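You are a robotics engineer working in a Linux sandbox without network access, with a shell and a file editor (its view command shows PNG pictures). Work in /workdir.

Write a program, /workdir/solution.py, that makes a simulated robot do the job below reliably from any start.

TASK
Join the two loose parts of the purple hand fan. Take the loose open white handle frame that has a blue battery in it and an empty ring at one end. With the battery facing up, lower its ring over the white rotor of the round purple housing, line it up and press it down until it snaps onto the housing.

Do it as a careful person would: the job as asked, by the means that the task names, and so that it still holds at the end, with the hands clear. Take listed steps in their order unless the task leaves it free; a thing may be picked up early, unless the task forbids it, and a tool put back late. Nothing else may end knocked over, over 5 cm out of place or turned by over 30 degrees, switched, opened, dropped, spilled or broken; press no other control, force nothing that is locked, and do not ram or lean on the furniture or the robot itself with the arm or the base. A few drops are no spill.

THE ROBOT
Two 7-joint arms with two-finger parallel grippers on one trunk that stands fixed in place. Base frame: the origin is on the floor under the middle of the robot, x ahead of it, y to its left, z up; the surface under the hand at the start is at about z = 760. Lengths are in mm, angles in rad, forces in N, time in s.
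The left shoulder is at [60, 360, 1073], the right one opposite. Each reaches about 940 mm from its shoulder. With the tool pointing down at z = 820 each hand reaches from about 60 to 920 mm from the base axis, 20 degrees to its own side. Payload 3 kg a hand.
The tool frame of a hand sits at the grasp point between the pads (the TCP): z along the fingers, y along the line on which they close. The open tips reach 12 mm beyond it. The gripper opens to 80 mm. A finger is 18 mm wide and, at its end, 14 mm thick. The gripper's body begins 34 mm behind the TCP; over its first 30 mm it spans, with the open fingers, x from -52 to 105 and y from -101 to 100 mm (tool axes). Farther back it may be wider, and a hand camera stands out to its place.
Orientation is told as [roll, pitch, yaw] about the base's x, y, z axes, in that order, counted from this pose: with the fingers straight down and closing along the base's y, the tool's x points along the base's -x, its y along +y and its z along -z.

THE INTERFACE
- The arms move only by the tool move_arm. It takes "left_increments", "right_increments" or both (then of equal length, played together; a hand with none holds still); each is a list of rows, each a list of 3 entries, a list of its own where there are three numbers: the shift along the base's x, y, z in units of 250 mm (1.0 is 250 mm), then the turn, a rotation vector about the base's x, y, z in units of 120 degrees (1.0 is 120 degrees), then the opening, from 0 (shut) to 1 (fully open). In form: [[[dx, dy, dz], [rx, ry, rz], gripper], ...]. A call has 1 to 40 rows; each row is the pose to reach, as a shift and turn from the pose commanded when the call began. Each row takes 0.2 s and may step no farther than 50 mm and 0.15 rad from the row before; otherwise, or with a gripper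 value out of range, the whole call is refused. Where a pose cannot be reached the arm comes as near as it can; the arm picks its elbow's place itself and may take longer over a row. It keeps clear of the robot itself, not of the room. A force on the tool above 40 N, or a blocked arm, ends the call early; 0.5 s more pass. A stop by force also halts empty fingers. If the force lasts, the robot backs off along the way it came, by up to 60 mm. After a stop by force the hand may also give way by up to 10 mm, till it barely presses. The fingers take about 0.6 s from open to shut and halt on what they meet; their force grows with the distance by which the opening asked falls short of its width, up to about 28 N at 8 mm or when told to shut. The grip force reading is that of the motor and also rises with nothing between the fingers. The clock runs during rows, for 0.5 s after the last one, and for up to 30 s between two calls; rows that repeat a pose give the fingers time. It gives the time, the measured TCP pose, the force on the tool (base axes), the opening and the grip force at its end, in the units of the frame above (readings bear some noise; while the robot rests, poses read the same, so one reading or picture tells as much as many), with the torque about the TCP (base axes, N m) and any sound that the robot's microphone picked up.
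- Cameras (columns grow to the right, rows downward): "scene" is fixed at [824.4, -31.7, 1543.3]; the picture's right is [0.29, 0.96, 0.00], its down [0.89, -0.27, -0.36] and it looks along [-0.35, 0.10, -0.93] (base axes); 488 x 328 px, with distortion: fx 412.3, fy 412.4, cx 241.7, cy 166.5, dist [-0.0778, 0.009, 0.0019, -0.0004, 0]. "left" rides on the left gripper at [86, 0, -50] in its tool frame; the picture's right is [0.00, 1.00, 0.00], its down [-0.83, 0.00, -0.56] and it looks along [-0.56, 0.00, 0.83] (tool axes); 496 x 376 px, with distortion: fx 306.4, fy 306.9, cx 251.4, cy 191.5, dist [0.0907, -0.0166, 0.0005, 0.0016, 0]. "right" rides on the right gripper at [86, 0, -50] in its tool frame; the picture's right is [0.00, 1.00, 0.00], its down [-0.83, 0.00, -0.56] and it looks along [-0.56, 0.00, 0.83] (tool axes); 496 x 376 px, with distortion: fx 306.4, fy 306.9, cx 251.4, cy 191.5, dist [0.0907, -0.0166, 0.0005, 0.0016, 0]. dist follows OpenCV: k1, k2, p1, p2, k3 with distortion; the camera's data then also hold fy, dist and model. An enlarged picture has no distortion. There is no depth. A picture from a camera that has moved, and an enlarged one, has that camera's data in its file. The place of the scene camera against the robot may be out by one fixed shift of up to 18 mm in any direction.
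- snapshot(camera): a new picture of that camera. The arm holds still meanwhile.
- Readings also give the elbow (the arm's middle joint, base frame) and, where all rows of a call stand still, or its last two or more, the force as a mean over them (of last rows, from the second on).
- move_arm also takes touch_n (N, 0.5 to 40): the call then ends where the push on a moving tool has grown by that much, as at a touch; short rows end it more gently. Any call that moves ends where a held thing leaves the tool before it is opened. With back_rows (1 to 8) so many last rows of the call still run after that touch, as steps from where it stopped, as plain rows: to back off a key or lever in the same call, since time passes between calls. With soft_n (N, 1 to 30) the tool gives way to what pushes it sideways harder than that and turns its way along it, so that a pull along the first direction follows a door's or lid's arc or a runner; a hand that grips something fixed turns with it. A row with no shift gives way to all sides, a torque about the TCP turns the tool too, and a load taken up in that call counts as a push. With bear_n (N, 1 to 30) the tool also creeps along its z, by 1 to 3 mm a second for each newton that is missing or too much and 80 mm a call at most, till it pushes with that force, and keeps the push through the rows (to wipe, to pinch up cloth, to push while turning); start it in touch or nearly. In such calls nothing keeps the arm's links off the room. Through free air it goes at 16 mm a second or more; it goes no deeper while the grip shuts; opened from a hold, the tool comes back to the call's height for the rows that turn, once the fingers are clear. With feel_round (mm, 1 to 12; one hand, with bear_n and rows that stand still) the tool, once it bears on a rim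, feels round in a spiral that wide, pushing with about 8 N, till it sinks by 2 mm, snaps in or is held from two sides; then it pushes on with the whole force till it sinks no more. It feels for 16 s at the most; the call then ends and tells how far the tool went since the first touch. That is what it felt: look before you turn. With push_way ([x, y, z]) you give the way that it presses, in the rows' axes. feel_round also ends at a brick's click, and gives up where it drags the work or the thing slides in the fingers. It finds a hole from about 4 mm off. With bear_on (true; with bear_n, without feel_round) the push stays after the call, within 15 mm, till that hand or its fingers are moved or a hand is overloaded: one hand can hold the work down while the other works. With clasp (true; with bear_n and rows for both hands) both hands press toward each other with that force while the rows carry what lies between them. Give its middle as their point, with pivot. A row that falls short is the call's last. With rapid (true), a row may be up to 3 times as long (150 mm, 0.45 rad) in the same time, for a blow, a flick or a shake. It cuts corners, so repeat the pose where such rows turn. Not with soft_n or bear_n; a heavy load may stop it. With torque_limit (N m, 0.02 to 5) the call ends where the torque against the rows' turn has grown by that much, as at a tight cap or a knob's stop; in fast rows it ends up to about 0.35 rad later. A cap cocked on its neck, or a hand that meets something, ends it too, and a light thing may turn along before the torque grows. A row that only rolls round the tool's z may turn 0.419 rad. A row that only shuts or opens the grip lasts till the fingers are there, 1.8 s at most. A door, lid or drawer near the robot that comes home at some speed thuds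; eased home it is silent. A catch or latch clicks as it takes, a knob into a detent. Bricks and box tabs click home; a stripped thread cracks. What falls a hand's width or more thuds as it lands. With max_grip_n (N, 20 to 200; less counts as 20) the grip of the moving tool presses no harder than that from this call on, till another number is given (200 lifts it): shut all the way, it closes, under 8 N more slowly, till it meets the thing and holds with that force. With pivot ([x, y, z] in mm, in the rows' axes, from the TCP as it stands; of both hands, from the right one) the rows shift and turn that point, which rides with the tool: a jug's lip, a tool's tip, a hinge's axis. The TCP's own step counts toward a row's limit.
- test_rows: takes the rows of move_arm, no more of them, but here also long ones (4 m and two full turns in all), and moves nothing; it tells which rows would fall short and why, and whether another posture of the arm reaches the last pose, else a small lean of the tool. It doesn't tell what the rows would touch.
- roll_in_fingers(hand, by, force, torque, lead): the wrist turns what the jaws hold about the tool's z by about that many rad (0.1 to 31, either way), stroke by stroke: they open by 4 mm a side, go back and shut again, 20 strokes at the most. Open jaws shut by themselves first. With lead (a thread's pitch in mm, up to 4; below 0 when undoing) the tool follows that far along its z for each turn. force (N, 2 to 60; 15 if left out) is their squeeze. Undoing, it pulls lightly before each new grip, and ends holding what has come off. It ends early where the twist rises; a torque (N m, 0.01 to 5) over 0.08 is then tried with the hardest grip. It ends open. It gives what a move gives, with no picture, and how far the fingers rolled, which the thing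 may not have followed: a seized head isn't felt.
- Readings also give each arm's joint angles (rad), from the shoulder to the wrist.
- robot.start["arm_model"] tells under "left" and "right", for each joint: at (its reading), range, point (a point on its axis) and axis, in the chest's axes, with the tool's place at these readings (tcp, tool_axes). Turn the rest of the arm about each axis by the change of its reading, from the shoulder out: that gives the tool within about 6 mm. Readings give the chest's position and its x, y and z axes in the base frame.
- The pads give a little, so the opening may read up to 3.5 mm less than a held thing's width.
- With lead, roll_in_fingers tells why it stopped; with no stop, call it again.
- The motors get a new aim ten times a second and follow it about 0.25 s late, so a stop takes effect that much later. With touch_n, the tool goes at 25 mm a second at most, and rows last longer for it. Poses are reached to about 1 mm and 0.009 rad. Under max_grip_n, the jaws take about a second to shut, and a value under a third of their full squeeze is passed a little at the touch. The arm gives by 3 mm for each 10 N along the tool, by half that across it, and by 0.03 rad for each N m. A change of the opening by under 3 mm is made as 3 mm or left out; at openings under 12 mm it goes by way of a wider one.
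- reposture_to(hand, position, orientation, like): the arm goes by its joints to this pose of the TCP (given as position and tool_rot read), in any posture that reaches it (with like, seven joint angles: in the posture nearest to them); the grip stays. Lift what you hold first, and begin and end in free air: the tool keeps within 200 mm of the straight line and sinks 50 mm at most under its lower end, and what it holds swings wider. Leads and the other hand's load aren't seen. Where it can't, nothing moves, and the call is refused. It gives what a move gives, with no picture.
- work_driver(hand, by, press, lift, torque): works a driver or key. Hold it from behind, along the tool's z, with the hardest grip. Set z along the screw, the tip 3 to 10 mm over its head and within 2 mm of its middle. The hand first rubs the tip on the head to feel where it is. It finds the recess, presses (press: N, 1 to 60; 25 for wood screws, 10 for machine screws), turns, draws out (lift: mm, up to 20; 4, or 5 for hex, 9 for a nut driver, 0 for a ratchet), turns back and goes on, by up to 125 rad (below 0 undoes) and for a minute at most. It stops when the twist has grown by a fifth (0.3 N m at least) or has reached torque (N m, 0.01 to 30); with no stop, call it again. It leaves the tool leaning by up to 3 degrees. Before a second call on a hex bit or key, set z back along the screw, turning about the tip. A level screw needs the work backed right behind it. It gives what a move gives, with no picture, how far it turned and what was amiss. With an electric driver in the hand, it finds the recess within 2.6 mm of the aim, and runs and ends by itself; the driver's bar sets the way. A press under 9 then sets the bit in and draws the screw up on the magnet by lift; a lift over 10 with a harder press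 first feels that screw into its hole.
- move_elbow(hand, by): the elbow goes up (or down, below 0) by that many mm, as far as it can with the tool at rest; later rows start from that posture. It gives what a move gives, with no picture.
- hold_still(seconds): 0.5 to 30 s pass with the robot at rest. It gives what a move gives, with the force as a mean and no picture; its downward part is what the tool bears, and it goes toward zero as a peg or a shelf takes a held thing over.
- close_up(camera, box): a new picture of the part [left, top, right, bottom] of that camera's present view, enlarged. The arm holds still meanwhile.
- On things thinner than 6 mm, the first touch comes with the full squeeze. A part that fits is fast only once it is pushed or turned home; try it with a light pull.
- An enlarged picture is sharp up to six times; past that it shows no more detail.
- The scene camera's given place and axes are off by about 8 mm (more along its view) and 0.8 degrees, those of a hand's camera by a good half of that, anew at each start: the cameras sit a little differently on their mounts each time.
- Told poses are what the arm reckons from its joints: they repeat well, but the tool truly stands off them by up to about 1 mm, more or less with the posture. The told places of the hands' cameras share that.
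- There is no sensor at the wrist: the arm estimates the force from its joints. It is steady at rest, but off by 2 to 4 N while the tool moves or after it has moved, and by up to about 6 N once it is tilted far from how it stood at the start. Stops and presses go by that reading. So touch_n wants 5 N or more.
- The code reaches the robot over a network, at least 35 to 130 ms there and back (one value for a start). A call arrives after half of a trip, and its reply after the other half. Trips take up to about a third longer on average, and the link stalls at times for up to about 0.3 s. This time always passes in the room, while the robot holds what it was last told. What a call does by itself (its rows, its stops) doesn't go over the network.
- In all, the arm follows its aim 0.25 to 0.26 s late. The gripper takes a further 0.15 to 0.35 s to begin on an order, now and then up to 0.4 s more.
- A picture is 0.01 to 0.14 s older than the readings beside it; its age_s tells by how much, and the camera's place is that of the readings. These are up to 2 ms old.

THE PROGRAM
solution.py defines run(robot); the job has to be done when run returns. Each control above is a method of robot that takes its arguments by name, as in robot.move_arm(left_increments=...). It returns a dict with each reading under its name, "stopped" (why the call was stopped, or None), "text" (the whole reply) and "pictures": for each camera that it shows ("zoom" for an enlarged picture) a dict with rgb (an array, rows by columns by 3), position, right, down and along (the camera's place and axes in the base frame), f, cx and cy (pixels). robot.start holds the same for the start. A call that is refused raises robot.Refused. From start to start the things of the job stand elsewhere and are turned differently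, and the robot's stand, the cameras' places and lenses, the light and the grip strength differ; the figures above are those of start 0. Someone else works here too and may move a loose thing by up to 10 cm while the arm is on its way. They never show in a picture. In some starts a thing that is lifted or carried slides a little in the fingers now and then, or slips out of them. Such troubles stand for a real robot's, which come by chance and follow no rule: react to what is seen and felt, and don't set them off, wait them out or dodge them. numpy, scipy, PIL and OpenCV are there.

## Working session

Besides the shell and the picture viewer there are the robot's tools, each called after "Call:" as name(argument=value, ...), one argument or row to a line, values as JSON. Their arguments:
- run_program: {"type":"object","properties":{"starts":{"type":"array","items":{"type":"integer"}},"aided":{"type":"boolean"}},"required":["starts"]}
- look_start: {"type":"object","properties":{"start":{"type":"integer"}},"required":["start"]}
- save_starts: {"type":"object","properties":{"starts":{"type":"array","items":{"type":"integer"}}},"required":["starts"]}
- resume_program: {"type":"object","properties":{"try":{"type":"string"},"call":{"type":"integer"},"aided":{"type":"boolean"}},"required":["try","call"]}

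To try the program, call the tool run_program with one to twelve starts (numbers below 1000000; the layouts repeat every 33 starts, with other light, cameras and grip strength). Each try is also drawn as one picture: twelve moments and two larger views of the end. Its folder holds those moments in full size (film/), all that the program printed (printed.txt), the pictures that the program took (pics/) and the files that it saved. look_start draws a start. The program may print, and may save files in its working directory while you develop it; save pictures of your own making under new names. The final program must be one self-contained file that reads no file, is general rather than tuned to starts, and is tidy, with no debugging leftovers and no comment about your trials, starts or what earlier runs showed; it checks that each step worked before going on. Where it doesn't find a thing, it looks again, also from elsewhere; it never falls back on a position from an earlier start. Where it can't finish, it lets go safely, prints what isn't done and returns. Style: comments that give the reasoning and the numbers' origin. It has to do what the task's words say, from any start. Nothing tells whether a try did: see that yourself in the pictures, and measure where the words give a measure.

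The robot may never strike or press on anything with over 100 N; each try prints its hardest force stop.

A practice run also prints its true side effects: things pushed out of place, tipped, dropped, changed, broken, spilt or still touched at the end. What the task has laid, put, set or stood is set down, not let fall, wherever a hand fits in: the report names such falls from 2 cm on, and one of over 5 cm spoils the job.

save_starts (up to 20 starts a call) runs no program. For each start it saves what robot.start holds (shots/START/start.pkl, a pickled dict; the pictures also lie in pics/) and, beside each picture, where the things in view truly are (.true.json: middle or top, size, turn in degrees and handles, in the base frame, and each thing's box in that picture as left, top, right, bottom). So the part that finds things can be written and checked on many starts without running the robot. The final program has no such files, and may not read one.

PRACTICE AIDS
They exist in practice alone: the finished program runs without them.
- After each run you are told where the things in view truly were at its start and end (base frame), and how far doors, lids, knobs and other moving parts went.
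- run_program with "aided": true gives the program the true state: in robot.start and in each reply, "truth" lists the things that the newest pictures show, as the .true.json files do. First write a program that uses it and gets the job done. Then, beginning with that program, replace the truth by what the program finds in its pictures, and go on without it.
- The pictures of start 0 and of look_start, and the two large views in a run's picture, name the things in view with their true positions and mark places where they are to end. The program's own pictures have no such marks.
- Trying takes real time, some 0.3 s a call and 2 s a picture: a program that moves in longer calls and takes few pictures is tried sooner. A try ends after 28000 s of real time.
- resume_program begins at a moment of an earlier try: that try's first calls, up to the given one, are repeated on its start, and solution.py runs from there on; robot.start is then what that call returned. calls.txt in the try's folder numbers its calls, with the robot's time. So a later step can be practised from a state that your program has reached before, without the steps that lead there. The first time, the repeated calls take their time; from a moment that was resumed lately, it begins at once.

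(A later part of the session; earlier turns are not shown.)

```bash
cd /workdir; cat dev/src/p1_view.py dev/src/p2_coarse.py
```

```text
"""Join a hand fan's handle frame to its motor housing.

The program looks, plans and acts in a loop, so that it starts afresh from what it sees
whenever a part has been moved or has slipped. Lengths are mm, angles rad, forces N.
"""
from collections import namedtuple

import cv2
import numpy as np
from scipy import ndimage
from scipy.spatial.transform import Rotation

RAD = np.radians
UP = np.array([0., 0., 1.])
TABLE_Z = 760.0                   # as told; the pictures refine it

# Housing, measured from enlarged pictures. Its x axis points out through the notch in its
# wall, in which the frame's handle comes to lie.
RIM_IN, RIM_OUT, RIM_Z = 27.2, 29.5, 26.0
NOTCH_HALF = RAD(40)              # half the notch's width
ROTOR_R, ROTOR_Z = 20.5, 45.0
PLATE_WAY = RAD(-59)              # a cooling plate hangs on short leads on this side

# Frame, measured likewise. Its origin is under the ring's middle, x runs along the handle.
RING_IN, RING_STEP, RING_OUT = 23.2, 26.0, 27.1
RING_FOOT, RING_Z = 8.3, 16.6
WALL_IN, WALL_OUT, WALL_Z = 15.2, 16.7, 13.0
TAIL = 130.5
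BATTERY_FROM, BATTERY_TO, BATTERY_Z = 53.5, 118.5, 21.0

Pose = namedtuple("Pose", "p R")  # a place and its axes (the columns of R)


class Trouble(Exception):
    """A step did not go as planned: look again and plan anew."""


class OutOfSight(Trouble):
    """No hand can bring its camera over a place."""


class GiveUp(Exception):
    """The job cannot be finished."""


def turn(axis, angle):
    return Rotation.from_rotvec(np.eye(3)["xyz".index(axis)] * angle).as_matrix()


def way(angle):
    return np.array([np.cos(angle), np.sin(angle), 0.])


def wrap(angle):
    return (angle + np.pi) % (2 * np.pi) - np.pi


def heading(pose):
    return np.arctan2(pose.R[1, 0], pose.R[0, 0])


def pitch_of(pose):
    return np.arcsin(-pose.R[2, 0])


def place(pose, points):
    return pose.p + np.asarray(points, float) @ pose.R.T


def chain(a, b):
    return Pose(place(a, b.p), a.R @ b.R)


def inverse(a):
    return Pose(-a.p @ a.R, a.R.T)


def circle(r, z, angles=np.linspace(0, 2 * np.pi, 48, endpoint=False)):
    return np.stack([r * np.cos(angles), r * np.sin(angles), np.full(len(angles), z)], -1)


def block(xs, ys, zs):
    return np.array([[x, y, z] for x in xs for y in ys for z in zs], float)


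def ramp(value, low, high):
    return np.clip((value - low) / (high - low), 0, 1)


# ------------------------------------------------------------------------------- pictures

class View:
    """A picture and its camera, whose axes are the picture's right, down and along."""

    def __init__(self, picture, side=None):
        self.side = side
        self.rgb = picture["rgb"].astype(np.float32)
        self.focal = np.array([picture["f"], picture.get("fy", picture["f"])])
        self.middle = np.array([picture["cx"], picture["cy"]])
        self.dist = picture.get("dist", np.zeros(5))
        axes = [picture[name] for name in ("right", "down", "along")]
        self.told = self.camera = Pose(np.array(picture["position"], float), np.array(axes, float).T)
        self.clear = np.ones(self.rgb.shape[:2], np.float32)

    def project(self, points):
        q = (np.asarray(points) - self.camera.p) @ self.camera.R
        # Points behind the camera are pushed far off the picture.
        xy = np.clip(q[..., :2] / np.maximum(q[..., 2:], 1e-3), -1.5, 1.5)
        x, y = xy[..., 0], xy[..., 1]
        k1, k2, p1, p2, k3 = self.dist
        r2 = x * x + y * y
        gain = 1 + r2 * (k1 + r2 * (k2 + r2 * k3))
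        bent = np.stack([x * gain + 2 * p1 * x * y + p2 * (r2 + 2 * x * x),
                         y * gain + 2 * p2 * x * y + p1 * (r2 + 2 * y * y)], -1)
        return self.middle + self.focal * bent

    @staticmethod
    def sample(image, pixels):
        return cv2.remap(image, pixels.astype(np.float32), None, cv2.INTER_LINEAR)

    def sees(self, points):
        return self.sample(self.clear, self.project(points)[None])[0] > 0.99

    def lay_flat(self, grid, image=None):
        """The picture's colours at a grid of points, and where they are known."""
        pixels = self.project(grid)
        return (self.sample(self.rgb if image is None else image, pixels),
                self.sample(self.clear, pixels) > 0.99)

    def outline(self, points):
        """Mask of what a convex body with these corners covers."""
        mask = np.zeros(self.clear.shape, np.uint8)
        cv2.fillConvexPoly(mask, cv2.convexHull(np.round(self.project(points)).astype(np.int32)), 1)
        return mask > 0

    def hide_fingers(self, tool, gap):
        for side in (1, -1):
            finger = block([-14, 12], side * (gap / 2 + np.array([-2, 34])), [-34, 15])
            self.clear[self.outline(place(tool, finger))] = 0

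    def hide_frame(self, frame):
        def disc(r, heights):
            return self.outline(place(frame, np.concatenate([circle(r, z) for z in heights])))
        hole = disc(RING_IN - 0.5, [RING_FOOT]) & disc(RING_IN - 0.5, [RING_Z])
        self.clear[disc(RING_OUT + 0.6, [RING_FOOT, RING_Z]) & ~hole] = 0
        self.clear[self.outline(place(frame, block([20, TAIL], [-18, 18], [0, WALL_Z])))] = 0


def level_grid(middle, half, cell, z):
    """Points of a level rectangle; rows go along y, columns along x."""
    half = np.broadcast_to(half, 2)
    x, y = np.meshgrid(*(m + np.arange(-h, h + cell / 2, cell) for m, h in zip(middle, half)))
    return np.stack([x, y, np.full_like(x, z)], -1)


def tints(rgb):
    """Log ratios red/green and blue/green: light and shade leave them alone."""
    logs = np.log(rgb + 8)
    return logs[..., 0] - logs[..., 1], logs[..., 2] - logs[..., 1]
# ------------------------------------------------------------- rough search, seen from above

SEARCH_CELL = 2.0


def around(image, radius):
    """For every cell, the image's values at 16 places on a circle round it."""
    shifts = circle(radius / SEARCH_CELL, 0, np.arange(16) * np.pi / 8)
    return np.array([cv2.warpAffine(image, np.array([[1, 0, -x], [0, 1, -y]]), image.shape[::-1])
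                     for x, y, _ in shifts])


def blur(image, mm):
    return cv2.GaussianBlur(image, (0, 0), mm / SEARCH_CELL)


def peaks(score, least):
    """The best cells, each at least 20 mm from a better one."""
    found = []
    score = score.copy()
    while len(found) < 8 and score.max() > least:
        row, column = np.unravel_index(score.argmax(), score.shape)
        found.append((float(score[row, column]), (row, column)))
        cv2.circle(score, (int(column), int(row)), int(20 / SEARCH_CELL), 0, -1)
    return found


def housing_guesses(view, middle, half, table):
    """(score, pose) of white rotors that stand in a darker, purple ring on the green mat."""
    lift = 32                                     # between the rim and the rotor's top
    grid = level_grid(middle, half, SEARCH_CELL, table + lift)
    rgb, known = view.lay_flat(grid)
    rgb *= known[..., None]
    light = rgb.mean(-1)
    red, blue = tints(rgb)
    core, core_red, core_blue = blur(light, 7) + 1, blur(red, 7), blur(blue, 7)
    gap = 1 - np.sort(around(light, 23), 0)[11] / core
    beyond = 1 - np.sort(around(light, 37), 0)[11] / core
    # Colours are judged against the rotor's, which cancels the camera's cast.
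    bluer = around(blue, 25).mean(0) - core_blue
    redder = around(red, 25).mean(0) - core_red
    green = np.minimum(core_red - around(red, 44) - 0.12, core_blue - around(blue, 44) + 0.05)
    mat = np.sort(green, 0)[10]
    score = (np.clip(gap, 0, 1) * ramp(beyond, 0.1, 0.3) * ramp(bluer, 0, 0.12)
             * ramp(redder, -0.25, -0.08) * ramp(mat, -0.06, 0.02) * ramp(core, 70, 140)
             * ramp(-np.hypot(core_red, core_blue), -0.35, -0.2))
    return [(value, Pose(grid[at] - lift * UP, np.eye(3))) for value, at in peaks(score, 0.03)]


def frame_guesses(view, middle, half, table):
    """(score, pose) of white rings with green inside that have a blue battery beside them."""
    grid = level_grid(middle, half, SEARCH_CELL, table + RING_Z)
    rgb, known = view.lay_flat(grid)
    rgb *= known[..., None]
    light = rgb.mean(-1)
    red, blue = tints(rgb)
    darker = np.maximum(blur(light, 7), around(light, 34))
    contrast = np.clip(1 - darker / (around(light, 25) + 1), -0.1, 0.5).mean(0)
    score = contrast * ramp(-blur(red + blue, 7), 0.05, 0.2)

    angles = RAD(np.arange(0, 360, 2))
    along = np.arange(BATTERY_FROM + 6, BATTERY_TO - 5, 4)
    strips = [block(along, ys, [0]) for ys in ([-5, 0, 5], [-17, -15], [15, 17])]
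    guesses = []
    for value, at in peaks(score, 0.15):
        blueness = []
        for strip in strips:
            colours, _ = view.lay_flat(grid[at] + np.array([strip @ turn("z", a).T for a in angles]))
            strip_red, strip_blue = tints(colours)
            blueness.append(np.mean(np.minimum(strip_blue - strip_red, 3 * strip_blue), 1))
        battery = blueness[0] - np.maximum(np.maximum(blueness[1], blueness[2]), 0)
        k = battery.argmax()
        if battery[k] > 0.25:
            guesses.append((value * ramp(battery[k], 0, 0.8),
                            Pose(grid[at] - RING_Z * UP, turn("z", angles[k]))))
    return sorted(guesses, key=lambda guess: -guess[0])
```

```bash
cd /workdir; cat dev/src/p3_fit.py dev/src/p4_arm.py
```

```text
# ------------------------------------------------------------------- fitting outlines closely
# Both parts have narrow, level top faces that are lighter than what lies beside them. An edge
# model has rows (point, outward), where outward leads from such a face across its edge.

def arc_edge(r, z, outward, *spans):
    """Arcs given in degrees from the part's x axis, on both of its sides."""
    angles = RAD(np.concatenate([np.arange(a, b, 3.) for a, b in spans]))
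    angles = np.r_[angles, -angles]
    return np.stack([circle(r, z, angles), circle(outward, 0, angles)], 1)


def side_edge(xs, y, z, outward):
    """Lines along the part's x axis, on both of its sides."""
    return np.array([[[x, side * y, z], [0, side * outward, 0]] for x in xs for side in (1, -1)], float)


RIM_EDGES = np.concatenate([arc_edge(RIM_IN, RIM_Z, -1, (44, 180)), arc_edge(RIM_OUT, RIM_Z, 1, (44, 180))])
NOTCH_EDGES = np.array([[r * way(side * NOTCH_HALF) + RIM_Z * UP, way(side * (NOTCH_HALF - np.pi / 2))]
                        for r in np.linspace(RIM_IN + 0.6, RIM_OUT - 0.4, 6) for side in (1, -1)])
HOUSING_EDGES = np.concatenate([RIM_EDGES, NOTCH_EDGES])
RING_EDGES = np.concatenate([arc_edge(RING_IN, RING_Z, -1, (22, 180)),
                             arc_edge(RING_STEP, RING_Z, 1, (18, 34), (80, 122), (152, 176)),
                             arc_edge(RING_OUT, RING_Z, 1, (44, 54), (129, 143))])
FRAME_EDGES = np.concatenate([RING_EDGES, side_edge(np.arange(28, 126, 3), WALL_OUT, WALL_Z, 1),
                              side_edge(np.arange(28, 126, 3), WALL_IN, WALL_Z, -1)])

Fit = namedtuple("Fit", "pose share count")   # share of the count of visible points that fit


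def nudge(pose, step, pivot):
    """The pose shifted by step[:3] and turned by step[3:] about pivot, all in its own axes."""
    R = Rotation.from_rotvec(step[3:]).as_matrix()
    return chain(pose, Pose(step[:3] + pivot - R @ pivot, R))


def lightness(view, sigma):
    """Red plus blue: high on white and on purple, low on the green mat."""
    return cv2.GaussianBlur(view.rgb[..., 0] + view.rgb[..., 2], (0, 0), sigma) + 20


def pixels_per_mm(view, point):
    return view.focal[0] / ((point - view.camera.p) @ view.camera.R[:, 2])


def edge_contrast(view, light, points, outward):
    """How much lighter it is just inside than just outside (0 where unseen); any shape."""
    inside, outside = (view.project(points + k * outward).reshape(len(points), -1, 2) for k in (-0.9, 0.9))
    a, b = view.sample(light, inside), view.sample(light, outside)
    seen = np.minimum(view.sample(view.clear, inside), view.sample(view.clear, outside)) > 0.99
    return (np.clip((a - b) / (a + b + 1), -0.15, 0.15) * seen).reshape(points.shape[:-1])


def search_pose(view, edges, pose, spans):
    """The best of all shifts (up to spans[:3]) and turns (spans[3:]) about the top face."""
    edges = edges[::max(1, len(edges) // 90) | 1]
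    pivot = edges[0, 0] * UP
    light = lightness(view, 0.4 * pixels_per_mm(view, place(pose, pivot)) + 0.3)
    strides = (1.0, 1.0, 2.0, RAD(3), RAD(3), RAD(1))
    ticks = [np.linspace(-s, s, 2 * int(np.ceil(s / d)) + 1) for s, d in zip(spans, strides)]
    shifts = block(*ticks[:3])
    best = (-np.inf, pose)
    for angles in block(*ticks[3:]):
        turned = nudge(pose, np.r_[0, 0, 0, angles], pivot)
        points = place(turned, edges[:, 0]) + (shifts @ pose.R.T)[:, None]
        score = edge_contrast(view, light, points, edges[:, 1] @ turned.R.T).sum(1)
        if score.max() > best[0]:
            best = (score.max(), Pose(turned.p + pose.R @ shifts[score.argmax()], turned.R))
    return best[1]


def find_edges(view, light, pose, edges, reach):
    """Per model point: its pixel, the edge's normal, how far off the real edge is, and if found."""
    points, outward = place(pose, edges[:, 0]), edges[:, 1] @ pose.R.T
    pixels = view.project(points)
    tangent = view.project(points + 0.1 * np.cross(pose.R[:, 2], outward)) - pixels
    tangent /= np.linalg.norm(tangent, axis=1, keepdims=True) + 1e-9
    normal = tangent[:, ::-1] * [-1, 1]               # seen from above, this points outward
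    offsets = np.linspace(-reach - 1, reach + 1, 8 * int(reach + 1) + 1)
    spacing = offsets[1] - offsets[0]
    line = pixels[:, None] + offsets[:, None] * normal[:, None]
    profile = sum(view.sample(light, line + k * tangent[:, None]) for k in (-1, 0, 1))
    drop = -ndimage.gaussian_filter1d(profile, 0.4 / spacing, 1, order=1) / spacing
    drop /= profile.max(1, keepdims=True) + 1
    is_peak = (drop[:, 1:-1] >= drop[:, :-2]) & (drop[:, 1:-1] > drop[:, 2:])
    k = np.argmax(is_peak * drop[:, 1:-1] * np.exp(-(offsets[1:-1] / reach) ** 2), 1) + 1
    rows = np.arange(len(k))
    before, at, after = drop[rows, k - 1], drop[rows, k], drop[rows, k + 1]
    offset = offsets[k] + spacing * np.clip((before - after) / (2 * (before - 2 * at + after) - 1e-9), -1, 1)
    return pixels, normal, offset, is_peak[rows, k - 1] & (at > 0.012)


def fit_pose(view, edges, pose, spread, expected=None):
    """Robust least squares on the edges; spread is how far the pose may be from the expected."""
    pivot = edges[0, 0] * UP
    expected = expected or pose
    scale = pixels_per_mm(view, place(pose, pivot))
    light = lightness(view, max(0.6, 0.15 * scale))
    points, outward = place(pose, edges[:, 0]), edges[:, 1] @ pose.R.T
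    edges = edges[view.sees(points - outward) & view.sees(points + 1.5 * outward)]
    if len(edges) < 30:
        return Fit(pose, 0., len(edges))
    off = chain(inverse(expected), pose)
    step = np.r_[place(off, pivot) - pivot, Rotation.from_matrix(off.R).as_rotvec()]
    stiffness = np.diag(1 / np.square(spread))
    for reach in (1.2, 1.0, 0.7, 0.5, 0.4, 0.4):
        reach = max(reach * scale, 1.0)
        pose = nudge(expected, step, pivot)
        pixels, normal, offset, found = find_edges(view, light, pose, edges, reach)
        slopes = np.array([np.sum((view.project(place(nudge(expected, step + 1e-4 * d, pivot), edges[:, 0]))
                                   - pixels) * normal, 1) / 1e-4 for d in np.eye(6)]).T
        change = np.zeros(6)
        for _ in range(4):
            miss = offset - slopes @ change
            # Neighbouring points err alike, so each counts as if it were 0.6 mm uncertain.
            weight = found / (1 + (2.5 * miss / reach) ** 2) / (0.6 * scale) ** 2
            change = np.linalg.solve(slopes.T * weight @ slopes + stiffness,
                                     slopes.T * weight @ offset - stiffness @ step)
        step = step + change
    fitting = found & (np.abs(offset - slopes @ change) < max(0.25 * scale, 0.5))
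    return Fit(nudge(expected, step, pivot), fitting.mean(), len(edges))


def past_rotor(view, housing, edges):
    """The edges that the rotor does not hide from this camera."""
    eye = place(inverse(housing), view.camera.p)
    points = edges[:, 0]
    free = np.ones(len(edges), bool)
    for z in np.linspace(RIM_Z, ROTOR_Z, 5):
        crossing = points + (eye - points) * ((z - points[:, 2]) / (eye[2] - points[:, 2]))[:, None]
        free &= np.hypot(crossing[:, 0], crossing[:, 1]) > ROTOR_R + 2
    return edges[free]


def find_notch(view, housing):
    """Turn the pose to where the rim is missing and the notch's sill shows instead."""
    light = lightness(view, 0.3 * pixels_per_mm(view, housing.p))
    angles = RAD(np.arange(360.))
    outward = circle(0.7, 0, angles) @ housing.R.T
    rim, sill = (edge_contrast(view, light, place(housing, circle(RIM_OUT, z, angles))[None], outward)[0]
                 for z in (RIM_Z, RIM_Z / 2))
    width = 2 * round(np.degrees(NOTCH_HALF)) + 1
    evidence = ndimage.uniform_filter1d(sill - rim, width, mode="wrap")
    k = evidence.argmax()
    return Pose(housing.p, housing.R @ turn("z", angles[k])), evidence[k] - np.median(evidence)


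def fit_housing(view, guess, shift, notch_known):
    """The standing housing, up to shift from the guess; None if it is not there."""
    level = (shift, shift, shift, 0.003, 0.003)
    rim = past_rotor(view, guess, RIM_EDGES)
    pose = search_pose(view, rim, guess, (shift + 2, shift + 2, shift, 0, 0, 0))
    if not notch_known:
        pose, evidence = find_notch(view, fit_pose(view, rim, pose, (*level, 1e-4)).pose)
        if evidence < 0.04:
            return None
        guess = Pose(guess.p, pose.R)
    fit = fit_pose(view, past_rotor(view, pose, HOUSING_EDGES), pose, (*level, 0.05), guess)
    return fit if fit.share > 0.6 and fit.count > 50 else None


def fit_frame(view, guess, shift, tilt, edges=FRAME_EDGES):
    """The frame, up to shift and tilt from the guess; None if it is not there."""
    pose = search_pose(view, edges, guess, (shift + 2, shift + 2, shift, 0, tilt, RAD(3)))
    fit = fit_pose(view, edges, pose, (shift, shift, shift, 0.003 + tilt / 2, 0.003 + tilt, 0.05), guess)
    return fit if fit.share > 0.5 and fit.count > 80 else None


def fit_held_frame(view, guess):
    """The ring in front of the camera. The jaws let it slide and tip, but not roll or swing."""
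    spread = (5, 3, 5, 0.01, 0.1, 0.01)
    fit = fit_pose(view, RING_EDGES, guess, spread)
    for spans in ((4, 3, 4, 0, RAD(3), 0), (12, 1, 24, 0, RAD(21), 0)):
        if fit.share < 0.75:
            other = fit_pose(view, RING_EDGES, search_pose(view, RING_EDGES, guess, spans), spread)
            fit = max(fit, other, key=lambda f: f.share * f.count)
    return fit if fit.share > 0.5 and fit.count > 80 else None


class Mounts:
    """How the hand cameras truly sit and how high the table is, from all sightings so far.

    A part that stands still must come out at one place from every side. That is linear in the
    cameras' small shifts and turns, the table's height and the places of the parts.
    """

    def __init__(self):
        self.offsets = {"left": np.zeros(6), "right": np.zeros(6)}
        self.table = TABLE_Z
        self.sightings = []

    def correct(self, view):
        view.camera = nudge(view.told, self.offsets[view.side], np.zeros(3))
        return view

    def knows(self, side):
        return any(seen[0][0] == side for seen in self.sightings)

    def learn(self, views, poses, height):
        """Take in one part's poses as fitted in several views; height is that of its top face."""
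        self.sightings.append([(view.side, view.told, place(inverse(view.camera), pose.p + height * UP), height)
                               for view, pose in zip(views, poses)])
        n = 13 + 2 * len(self.sightings)
        # Told errors of a hand camera: about 4.5 mm and 0.45 degrees in all.
        rows = [np.eye(13, n) / np.r_[[3.] * 3, [0.005] * 3, [3.] * 3, [0.005] * 3, 2.][:, None]]
        values = [np.zeros(13)]
        for k, seen in enumerate(self.sightings):
            for side, told, point, top in seen:
                row = np.zeros((3, n))
                at = 6 * (side == "right")
                row[:, at:at + 6] = np.hstack([-np.eye(3), np.cross(np.eye(3), point)])
                row[:, [13 + 2 * k, 14 + 2 * k, 12]] = told.R.T
                # Distance comes from apparent size and is less sure than direction.
                distance = np.linalg.norm(point)
                ray = np.outer(point, point) / distance ** 2
                weight = (np.eye(3) - ray) / 0.4 + ray / (0.3 + 0.004 * distance)
                rows.append(weight @ row)
                values.append(weight @ (point + (told.p - (TABLE_Z + top) * UP) @ told.R))
        rows, values = np.vstack(rows), np.concatenate(values)
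        solution = np.linalg.lstsq(rows, values, rcond=None)[0]
        if np.abs(rows @ solution - values)[-3 * len(views):].max() > 5:
            self.sightings.pop()
            raise Trouble("a part moved between two pictures")
        self.offsets = {"left": solution[:6], "right": solution[6:12]}
        self.table = TABLE_Z + solution[12]
        yaws = np.array([heading(chain(chain(self.correct_told(view), inverse(view.camera)), pose))
                         for view, pose in zip(views, poses)])
        return Pose(np.r_[solution[-2:], self.table], turn("z", np.angle(np.exp(1j * yaws).sum())))

    def correct_told(self, view):
        return nudge(view.told, self.offsets[view.side], np.zeros(3))
# ---------------------------------------------------------------------------------- the arms

TOOL_DOWN = np.diag([-1., 1., -1.])
CAMERA_AT = np.array([86., 0., -50.])          # in the tool's axes
CAMERA_SLANT = np.arctan2(0.5613, 0.8277)      # a pitch of this much makes it look straight down
CAMERA_AXES = np.array([[0, 1, 0], [-0.8277, 0, -0.5613], [-0.5613, 0, 0.8277]]).T
FINGER_TIP = 12.0


class Stance(namedtuple("Stance", "p yaw pitch")):
    """A pose of the hand. Its camera looks along yaw; pitch leans the wrist that way."""

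    @property
    def pose(self):
        return Pose(self.p, turn("z", self.yaw) @ turn("y", self.pitch) @ TOOL_DOWN)

    def raised(self, mm):
        return self._replace(p=self.p + mm * UP)


def stance_of(pose):
    R = pose.R @ TOOL_DOWN
    return Stance(pose.p, np.arctan2(-R[0, 1], R[1, 1]), np.arctan2(-R[2, 0], R[2, 2]))


def looking_at(point, distance, yaw, pitch):
    """The stance that has the point in the middle of the hand camera's picture."""
    R = Stance(point, yaw, pitch).pose.R
    return Stance(point - R @ (CAMERA_AT + distance * CAMERA_AXES[:, 2]), yaw, pitch)


def unit(vector):
    return vector / (np.linalg.norm(vector) + 1e-9)


def corner(a, b, opposite):
    """The angle between two sides of a triangle."""
    return np.arccos(np.clip((a * a + b * b - opposite * opposite) / (2 * a * b), -1, 1))


def between(a, b, share):
    return Stance(*(x + (y - x) * share for x, y in zip(a, b)))


def path_through(stances, stride):
    """Steps short enough for one row each, without the first stance."""
    path = []
    for a, b in zip(stances, stances[1:]):
        steps = max(np.linalg.norm(b.p - a.p) / stride, np.hypot(b.yaw - a.yaw, b.pitch - a.pitch) / 0.13)
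        n = int(np.ceil(steps - 1e-6))
        path += [between(a, b, k / n) for k in range(1, n + 1)]
    return path or [stances[-1]]


class Arm:
    # From the arm model: shoulder to elbow and elbow to wrist, the angles of the links' axes to
    # these lines, and the wrist's offsets across and along the tool.
    UPPER, FORE, UPPER_ANGLE, FORE_ANGLE = 326.6, 392.8, 0.255, 0.212
    WRIST_ACROSS, WRIST_ALONG = 88.0, 207.0
    LONGEST = 713.0                            # a little short of the straight arm

    def __init__(self, robot, side):
        self.robot, self.side, self.reading = robot, side, robot.start
        model = robot.start["arm_model"][side]
        chest = Pose(np.array(robot.start["chest position"]), np.array(robot.start["chest axes"]).T)
        self.shoulder = place(chest, model["point"][0])
        self.roll_range = model["range"][6]
        self.opening = min(self.read("finger_gap"), 80.)
        self.adopt_reading()

    def read(self, name):
        return self.reading[f"{self.side}_{name}"]

    @property
    def tool(self):
        R = Rotation.from_euler("xyz", self.read("tool_rot")).as_matrix() @ TOOL_DOWN
        return Pose(np.array(self.read("position"), float), R)

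    def azimuth(self, point):
        return np.arctan2(*(point - self.shoulder)[1::-1])

    def adopt_reading(self):
        """After a stop the pose last commanded is where the hand stands."""
        self.aim = stance_of(self.tool)
        near = self.azimuth(self.aim.p) - self.read("joint angles")[6]
        self.aim = self.aim._replace(yaw=near + wrap(self.aim.yaw - near))
        self.commanded = self.tool

    def posture(self, stance):
        """With the elbow on top: the distance from shoulder to wrist, and the seven joints."""
        R = stance.pose.R
        flange = stance.p - self.WRIST_ALONG * R[:, 2]
        across = way(self.azimuth(flange))
        for _ in range(5):
            reach = flange - self.WRIST_ACROSS * across - self.shoulder
            stretch = np.linalg.norm(reach)
            rise = np.arcsin(reach[2] / stretch)
            slope = rise - corner(self.FORE, stretch, self.UPPER) - self.FORE_ANGLE
            forearm = np.cos(slope) * unit(reach * [1, 1, 0]) + np.sin(slope) * UP
            across = unit(forearm - forearm @ R[:, 2] * R[:, 2])
        upper = np.pi / 2 - rise - corner(self.UPPER, stretch, self.FORE) - self.UPPER_ANGLE
        elbow_axis, wrist_axis = np.cross(UP, forearm), np.cross(forearm, R[:, 2])
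        twist = np.arctan2(np.cross(elbow_axis, wrist_axis) @ forearm, elbow_axis @ wrist_axis)
        middle = np.mean(self.roll_range)
        roll = middle + wrap(np.arctan2(across @ R[:, 1], -across @ R[:, 0]) - middle)
        return stretch, [np.arctan2(reach[1], reach[0]), upper, 0., np.pi / 2 - slope - upper,
                         twist, np.arccos(forearm @ R[:, 2]), roll]

    def strain(self, stance):
        """0 for an easy pose, more for an awkward one, infinite out of reach."""
        stretch, joints = self.posture(stance)
        # Each hand keeps to its side of the parked other one; a straight wrist turns wildly.
        if (stretch > self.LONGEST or stance.p[1] * np.sign(self.shoulder[1]) < -210
                or joints[5] < 0.3 or abs(joints[4]) > 1.4):
            return np.inf
        # Near the last joint's stop the elbow has to swing aside.
        at_stop = max(self.roll_range[0] + 0.1 - joints[6], joints[6] - self.roll_range[1] + 0.1, 0)
        return max(stretch - 695, 0) / 6 + 8 * at_stop + 10 * max(0.1 - joints[1], 0)

    def unwound(self, stance):
        """The same stance, its yaw counted so that turning to it never passes the wrist's stop."""
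        near = self.azimuth(stance.p) - self.posture(stance)[1][6]
        return stance._replace(yaw=near + wrap(stance.yaw - near))

    def facing(self, stance):
        """The same stance, its yaw counted so that the hand turns to it the short way."""
        return stance._replace(yaw=self.aim.yaw + wrap(stance.yaw - self.aim.yaw))

    def within_reach(self, stance):
        excess = self.posture(stance)[0] - self.LONGEST
        return stance._replace(p=stance.p - max(excess, 0) * way(self.azimuth(stance.p)))

    def travel(self, goal, height, **options):
        """Up to the height, across, and down to the goal."""
        goal = self.unwound(goal)
        start, end = (s.raised(max(height - s.p[2], 0)) for s in (self.aim, goal))
        via = [end]
        if abs(end.yaw - start.yaw) > 1:
            # A wide turn is made with the hand upright, which keeps the wrist bent.
            via = [between(start, end, k)._replace(pitch=0.) for k in (0.25, 0.75)] + via
        across = [self.within_reach(s) for s in path_through([start] + via, 40)]
        stop = self.move(start, *across, goal, **options)
        if stop:
            raise Trouble(f"the {self.side} arm stopped on its way: {stop}")
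        if abs(self.read("joint angles")[2]) > 0.6 and self.strain(goal) < 0.5:
            self.reading = self.robot.move_elbow(hand=self.side, by=150)

    def play(self, stances, opening, **options):
        rows = [[list((s.p - self.commanded.p) / 250),
                 list(Rotation.from_matrix(s.pose.R @ self.commanded.R.T).as_rotvec() / RAD(120)),
                 opening / 80] for s in stances]
        self.reading = self.robot.move_arm(**{self.side + "_increments": rows}, **options)
        self.opening, self.aim, self.commanded = opening, stances[-1], stances[-1].pose
        fell_short = "out of reach" in self.reading["text"]
        if self.reading["stopped"] or fell_short:
            self.adopt_reading()
        return self.reading["stopped"] or ("out of reach" if fell_short else None)

    def move(self, *stances, opening=None, stride=45., **options):
        """Go through the stances; returns why the arm stopped early, or None."""
        path = path_through((self.aim, *stances), stride)
        path.append(path[-1])                     # the arm follows late, so the last row is repeated
        for k in range(0, len(path), 20):         # 20 rows stay within half a turn
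            stop = self.play(path[k:k + 20], self.opening if opening is None else opening, **options)
            if stop:
                return stop
        return None
```

```bash
cd /workdir; cat dev/src/p5_map.py dev/src/p6_plan.py
```

```text
# ------------------------------------------------------------------ what stands on the table

STEREO_CELL = 1.5


def stereo_points(views, table):
    """Points of the things in the first view, from views taken side by side and looking down.

    The pictures are laid flat on the table; whatever stands above it then appears shifted from
    one to the next, by more the higher it is. Only outlines and patterns give points.
    """
    eye = views[0].camera.p
    grid = level_grid(eye, 300, STEREO_CELL, table)
    size = grid.shape[1::-1]
    flats = [view.lay_flat(grid) for view in views]
    detail = [cv2.GaussianBlur(rgb, (0, 0), 0.7) - cv2.GaussianBlur(rgb, (0, 0), 3) for rgb, _ in flats]
    usable = [ndimage.binary_erosion(known, iterations=5).astype(np.float32) for _, known in flats]
    # Even steps in that shift, from the floor to about 130 mm over the table.
    shifts = np.arange(-0.68, 0.5, 0.0125)
    costs = []
    for shift in shifts:
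        height = (eye[2] - table) * shift / (1 + shift)
        total, count = 0, 1e-3
        for view, image, ok in zip(views[1:], detail[1:], usable[1:]):
            other = view.camera.p
            near, far = (1 - height / (e[2] - table) for e in (eye, other))
            origin = other + (eye + (grid[0, 0] - eye) * near - other) / far
            offset = (origin - grid[0, 0]) / STEREO_CELL
            warp = np.array([[near / far, 0, offset[0]], [0, near / far, offset[1]]])
            image, ok = (cv2.warpAffine(a, warp, size, flags=cv2.INTER_LINEAR | cv2.WARP_INVERSE_MAP)
                         for a in (image, ok))
            total = total + ok * cv2.transform(cv2.absdiff(image, detail[0]), np.ones((1, 3)))
            count = count + ok
        costs.append(np.where(count > 1.9, cv2.GaussianBlur(total, (0, 0), 1.7), np.inf))
    costs = np.array(costs)
    best = np.clip(costs.argmin(0), 1, len(shifts) - 2)
    before, least, after = (np.minimum(np.take_along_axis(costs, best[None] + k, 0)[0], 1e6) for k in (-1, 0, 1))
    costs[np.abs(np.arange(len(shifts))[:, None, None] - best) <= 4] = np.inf
    rival = costs.min(0)
    sure = (usable[0] > 0) & (np.maximum(before, after) < 1e6) & np.isfinite(rival) & (rival > 1.35 * least + 2)
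    fine = np.clip((before - after) / (2 * (before - 2 * least + after) + 1e-6), -0.5, 0.5)
    shift = shifts[best] + 0.0125 * fine
    # A true surface has neighbours at its height; a chance match has not.
    agree = sum(np.roll(sure, d, (0, 1)) & (np.abs(np.roll(shift, d, (0, 1)) - shift) < 0.02)
                for d in np.ndindex(5, 5) for d in [(d[0] - 2, d[1] - 2)])
    # The motor's red lead is limp and belongs to the housing.
    red, blue = tints(flats[0][0])
    lead = ndimage.binary_dilation((red > 0.1) & (red > blue + 0.2), iterations=4)
    keep = sure & (agree >= 12) & ~lead
    return eye + (grid[keep] - eye) / (1 + shift[keep, None])


def is_mat(rgb, known):
    """The green of the table's mat; a sheen pales it but keeps its hue."""
    hue, saturation, _ = cv2.split(cv2.cvtColor(cv2.GaussianBlur(rgb, (0, 0), 0.6) / 255, cv2.COLOR_RGB2HSV))
    greenish = known & (np.abs(hue - 150) < 32) & (saturation > 0.12)
    return greenish & (np.abs(hue - np.median(hue[greenish])) < 22) if greenish.any() else greenish


class TableMap:
    """Heights over the table, where its mat is bare, and how far it reaches; without the parts."""
    CELL = 2.0

    def __init__(self, surveys, table):
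        self.table = table
        self.grid = level_grid((650, 0), (550, 900), self.CELL, table)
        self.heights = np.zeros(self.grid.shape[:2], np.float32)
        self.bare = np.zeros(self.grid.shape[:2], bool)
        for survey in surveys:
            points = stereo_points(survey.views, table)
            heights = np.zeros_like(self.heights)
            np.maximum.at(heights, self.cells(points), points[:, 2] - table)
            own = ndimage.distance_transform_edt(self.parts(*survey.parts) == 0) * self.CELL < 8
            self.heights = np.maximum(self.heights, heights * ~own)
            for view in survey.views:
                self.bare |= is_mat(*view.lay_flat(self.grid))
            self.bare |= own & self.mat_outline()
        self.inside = ndimage.distance_transform_edt(self.mat_outline()) * self.CELL
        # Thin things that stick out of a tall one, like a fan's wire loop, count as part of it.
        near_tall = ndimage.distance_transform_edt(self.heights < 16) * self.CELL < 30
        self.heights = np.maximum(self.heights, 12 * (near_tall & ~self.bare & (self.heights > 3)))

    def mat_outline(self):
        labels, _ = ndimage.label(ndimage.binary_opening(self.bare, iterations=4))
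        large = (np.bincount(labels.ravel()) > 1500)[labels] & (labels > 0)
        mask = np.zeros(self.bare.shape, np.uint8)
        if large.any():
            cv2.fillConvexPoly(mask, cv2.convexHull(cv2.findNonZero(large.astype(np.uint8))), 1)
        return mask > 0

    def cells(self, points):
        index = np.round((points - self.grid[0, 0]) / self.CELL).astype(int)
        return tuple(np.clip(index[..., k], 0, n - 1) for k, n in zip((1, 0), self.heights.shape))

    def parts(self, housing=None, frame=None):
        """Heights of the two parts alone."""
        heights = np.zeros_like(self.heights)
        shapes = [(frame, circle(RING_OUT, 0), RING_Z),
                  (frame, block([0, TAIL], [-WALL_OUT, WALL_OUT], [0]), BATTERY_Z),
                  (housing, circle(RIM_OUT, 0), RIM_Z), (housing, circle(ROTOR_R, 0), ROTOR_Z)]
        for pose, corners, top in shapes:
            if pose is not None:
                rows, columns = self.cells(place(pose, corners))
                cv2.fillConvexPoly(heights, cv2.convexHull(np.stack([columns, rows], 1).astype(np.int32)), top)
        return heights

    def obstacles(self, margin, housing=None, frame=None):
        """A function that tells how deep the worst of some points lies in something."""
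        reach = 2 * int(margin / self.CELL) + 1
        heights = cv2.dilate(np.maximum(self.heights, self.parts(housing, frame)),
                             cv2.getStructuringElement(cv2.MORPH_ELLIPSE, (reach, reach)))
        heights[heights < 7] = -np.inf            # lower than the map's noise can tell from flat
        return lambda points: np.max(heights[self.cells(points)] + self.table - points[..., 2], -1)
# ---------------------------------------------------------------------------------- planning

NARROW, WIDE = 46.0, 74.0         # openings: round the handle or the rotor; round the housing
GRIP_AT = 56.0                    # behind the frame's button, and the whole ring stays in view
SEAT_Z = 14.0                     # height of the frame's floor with its ring in the housing
HOVER_Z = ROTOR_Z + 10
LEANS = RAD([0, 7, 14, 20, -7, -13])    # any more and the hand's body meets the battery or rotor

Hold = namedtuple("Hold", "arm lean at")                   # how a hand holds the frame
Shift = namedtuple("Shift", "arm grip path")               # the housing's way to a better place
Plan = namedtuple("Plan", "cost shift hold direct")


def hand_points(opening):
    """The undersides of fingers, body and camera, in the tool's axes."""
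    def fingers(ys, z):
        ys = opening / 2 + np.array(ys)
        return block([-9, -3, 3, 9], np.r_[ys, -ys], [z])
    return np.concatenate([fingers([2, 8, 14], FINGER_TIP), fingers([20], -10), fingers([28], -25),
                           block(np.linspace(-40, 40, 11), np.linspace(-101, 101, 26), [-34]),
                           block(np.linspace(72, 105, 5), np.linspace(-22, 22, 6), [-34])])


def holding(frame, hold):
    """The stance that holds the frame's side walls, the fingertips 3 mm over its floor."""
    height = 3 + FINGER_TIP * np.cos(hold.lean) + 9 * abs(np.sin(hold.lean))
    return Stance(place(frame, [hold.at, 0, height]), heading(frame), hold.lean + pitch_of(frame))


def lifted(pose, mm):
    return Pose(pose.p + mm * UP, pose.R)


def shifted(housing, angle, slide):
    """The housing swung round its cooling plate and slid toward it.

    The plate trails on its leads. It hardly turns or moves while the housing swings by up to 50
    degrees about a point 28 mm toward it, and goes up to 38 mm away from it or 20 mm nearer.
    """
    return nudge(housing, np.r_[slide * way(PLATE_WAY), 0, 0, angle], 28 * way(PLATE_WAY))


class Planner:
    # Once let go, the handle slopes from the housing down to the table.
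    HANDLE = block(np.linspace(36, TAIL, 20), np.linspace(-WALL_OUT, WALL_OUT, 7), [0])
    HANDLE[:, 2] = SEAT_Z * (TAIL - HANDLE[:, 0]) / (TAIL - RIM_OUT)

    def __init__(self, arms, table_map, housing, frame):
        """frame is None while a hand holds it."""
        self.arms, self.map, self.housing, self.frame = arms, table_map, housing, frame
        self.in_things = table_map.obstacles(4)
        self.near_things = table_map.obstacles(14)
        self.in_things_or_housing = table_map.obstacles(4, housing=housing)
        self.in_things_or_frame = table_map.obstacles(4, frame=frame)

    def hand_cost(self, arm, stance, opening, depth_in):
        if depth_in(place(stance.pose, hand_points(opening))) > -2:
            return np.inf
        return arm.strain(stance) + abs(stance.pitch) * (6 if stance.pitch > 0 else 20)

    def room_cost(self, housing):
        """How badly the handle would lie on a housing that stands like this."""
        handle = place(housing, self.HANDLE)
        cost = 60 * (self.in_things(handle) > 5) + 12 * (self.near_things(handle) > 5)
        # The tail has to come down on the table, and the housing has to stand on it.
        inside = self.map.inside[self.map.cells(place(housing, [[TAIL - 4, 0, 0], [95, 0, 0], [0, 0, 0]]))]
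        return cost + 12 * (inside[0] < 8) + 60 * (inside[1] < 8) + 100 * (inside[2] < 24)

    def pick_cost(self, frame, hold):
        return self.hand_cost(hold.arm, holding(frame, hold), NARROW, self.in_things_or_housing)

    def press(self, housing):
        """The best (cost, arm, stance) for two fingertips on the ring, left and right of the rotor."""
        options = []
        for arm in self.arms:
            for angle in RAD([0, 25, -25, 180, 155, -155]):
                for pitch in RAD([0, 8, 16]):
                    yaw = heading(housing) + angle
                    # A leaning finger touches with its corner, which belongs over the ring's middle.
                    tip = housing.p + (SEAT_Z + RING_Z) * UP
                    p = tip - Stance(tip, yaw, pitch).pose.R @ [-7 * (pitch > 0), 0, FINGER_TIP]
                    stance = Stance(p, yaw, pitch)
                    cost = self.hand_cost(arm, stance, NARROW, self.in_things) + 0.5 * abs(np.sin(angle))
                    options.append((cost + 0.3 * (np.cos(angle) < 0), arm, stance))
        return min(options, key=lambda option: option[0])

    def shift(self, goal):
        """The best (cost, Shift) that takes the housing by its wall, clear of the notch."""
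        change = chain(inverse(self.housing), goal)
        pivot = 28 * way(PLATE_WAY)
        step = np.r_[place(change, pivot) - pivot, 0, 0, heading(change)]
        path = [nudge(self.housing, step * k, pivot) for k in np.linspace(0, 1, 7)]
        if any(self.in_things_or_frame(place(pose, circle(RIM_OUT, 3))) > 5 for pose in path[1:]):
            return np.inf, None
        options = []
        for arm in self.arms:
            for angle in RAD([0, 25, -25, 180, 155, -155]):
                for pitch in RAD([0, 10, -10]):
                    stances = [Stance(pose.p + RIM_Z * UP, heading(self.housing) + step[5] * k + angle, pitch)
                               for pose, k in zip(path, np.linspace(0, 1, 7))]
                    cost = max(self.hand_cost(arm, s, WIDE, self.in_things_or_frame) for s in stances[::3])
                    options.append((cost, Shift(arm, stances[0], stances)))
        return min(options, key=lambda option: option[0])

    def best_hold(self, housing, held):
        """(cost, Hold, whether the frame can be taken straight there)."""
        options = []
        for hold in [Hold(arm, lean, GRIP_AT) for arm in self.arms for lean in LEANS] + [held] * bool(held):
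            seat, hover = (holding(lifted(housing, z), hold) for z in (SEAT_Z, HOVER_Z))
            cost = max(self.hand_cost(hold.arm, seat, NARROW, self.in_things), hold.arm.strain(hover))
            if np.isfinite(cost):
                fetch = (0 if hold is held else np.inf) if held else self.pick_cost(self.frame, hold)
                options.append((cost + min(fetch, 12), hold, fetch < 12))
        return min(options, key=lambda option: option[0], default=(np.inf, None, False))

    def plan(self, home, held):
        """The cheapest way to join the parts; the housing stays within safe moves from home."""
        places = [(0, None)] + [(6 + 5 * abs(angle) + abs(slide) / 10, shifted(home, angle, slide))
                                for angle in RAD(np.arange(-50, 51, 10)) for slide in (0, -13, -26, -38, 10, 20)]
        places = [(cost + self.room_cost(goal or self.housing), goal) for cost, goal in places]
        best = Plan(58, None, None, False)
        for cost, goal in sorted(places, key=lambda entry: entry[0]):
            if cost >= best.cost:
                break
            hold_cost, hold, direct = self.best_hold(goal or self.housing, held)
            cost, shift = cost + hold_cost, None
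            if cost < best.cost:
                cost += self.press(goal or self.housing)[0]
            if cost < best.cost and goal:
                shift_cost, shift = self.shift(goal)
                cost += shift_cost + 12 * bool(held and direct)
            if cost < best.cost:
                best = Plan(cost, shift, hold, direct)
        return best if best.hold else None

    def any_holds(self):
        """The ways to pick the frame up where it lies, the easiest first."""
        holds = [Hold(arm, lean, at) for arm in self.arms for lean in LEANS[:4] for at in (GRIP_AT, 70, 84)]
        costs = [self.pick_cost(self.frame, hold) + abs(hold.at - GRIP_AT) / 50 for hold in holds]
        return [holds[k] for k in np.argsort(costs) if np.isfinite(costs[k])]

    def resting_place(self, frame, holds, keep_off):
        """A bare spot near the frame where all these holds are easy, clear of the given housings."""
        footprint = np.concatenate([block(np.linspace(-34, TAIL + 6, 24), np.linspace(-32, 32, 9), [0]),
                                    block([GRIP_AT - 12, GRIP_AT + 12], [-44, 44], [0])])
        middles = level_grid(place(frame, [65, 0, 0]), 400, 20, self.map.table).reshape(-1, 3)
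        for housing in keep_off:
            middles = middles[np.linalg.norm(middles - housing.p, axis=1) > 60]
        options = []
        for angle in RAD(np.arange(-165, 181, 15)):
            R = turn("z", heading(frame) + angle)
            origins = middles - R @ [65, 0, 0]
            points = origins[:, None] + footprint @ R.T
            cells = self.map.cells(points)
            free = (self.map.bare[cells].mean(1) > 0.99) & (self.map.inside[cells].min(1) > 0)
            free &= self.near_things(points) < 0
            for housing in keep_off:
                free &= np.linalg.norm(points - housing.p, axis=2).min(1) > RIM_OUT + 15
            options += [(np.linalg.norm(middle[:2] - place(frame, [65, 0, 0])[:2]) / 60 + abs(angle), Pose(origin, R))
                        for middle, origin in zip(middles[free], origins[free])]
        best = (np.inf, None)
        for cost, pose in sorted(options, key=lambda option: option[0]):
            if cost >= best[0]:
                break
            for hold in holds:
                cost += self.pick_cost(pose, hold) - abs(hold.lean) * 6 if cost < best[0] else 0
            if cost < best[0]:
                best = (cost, pose)
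        return best[1]
```

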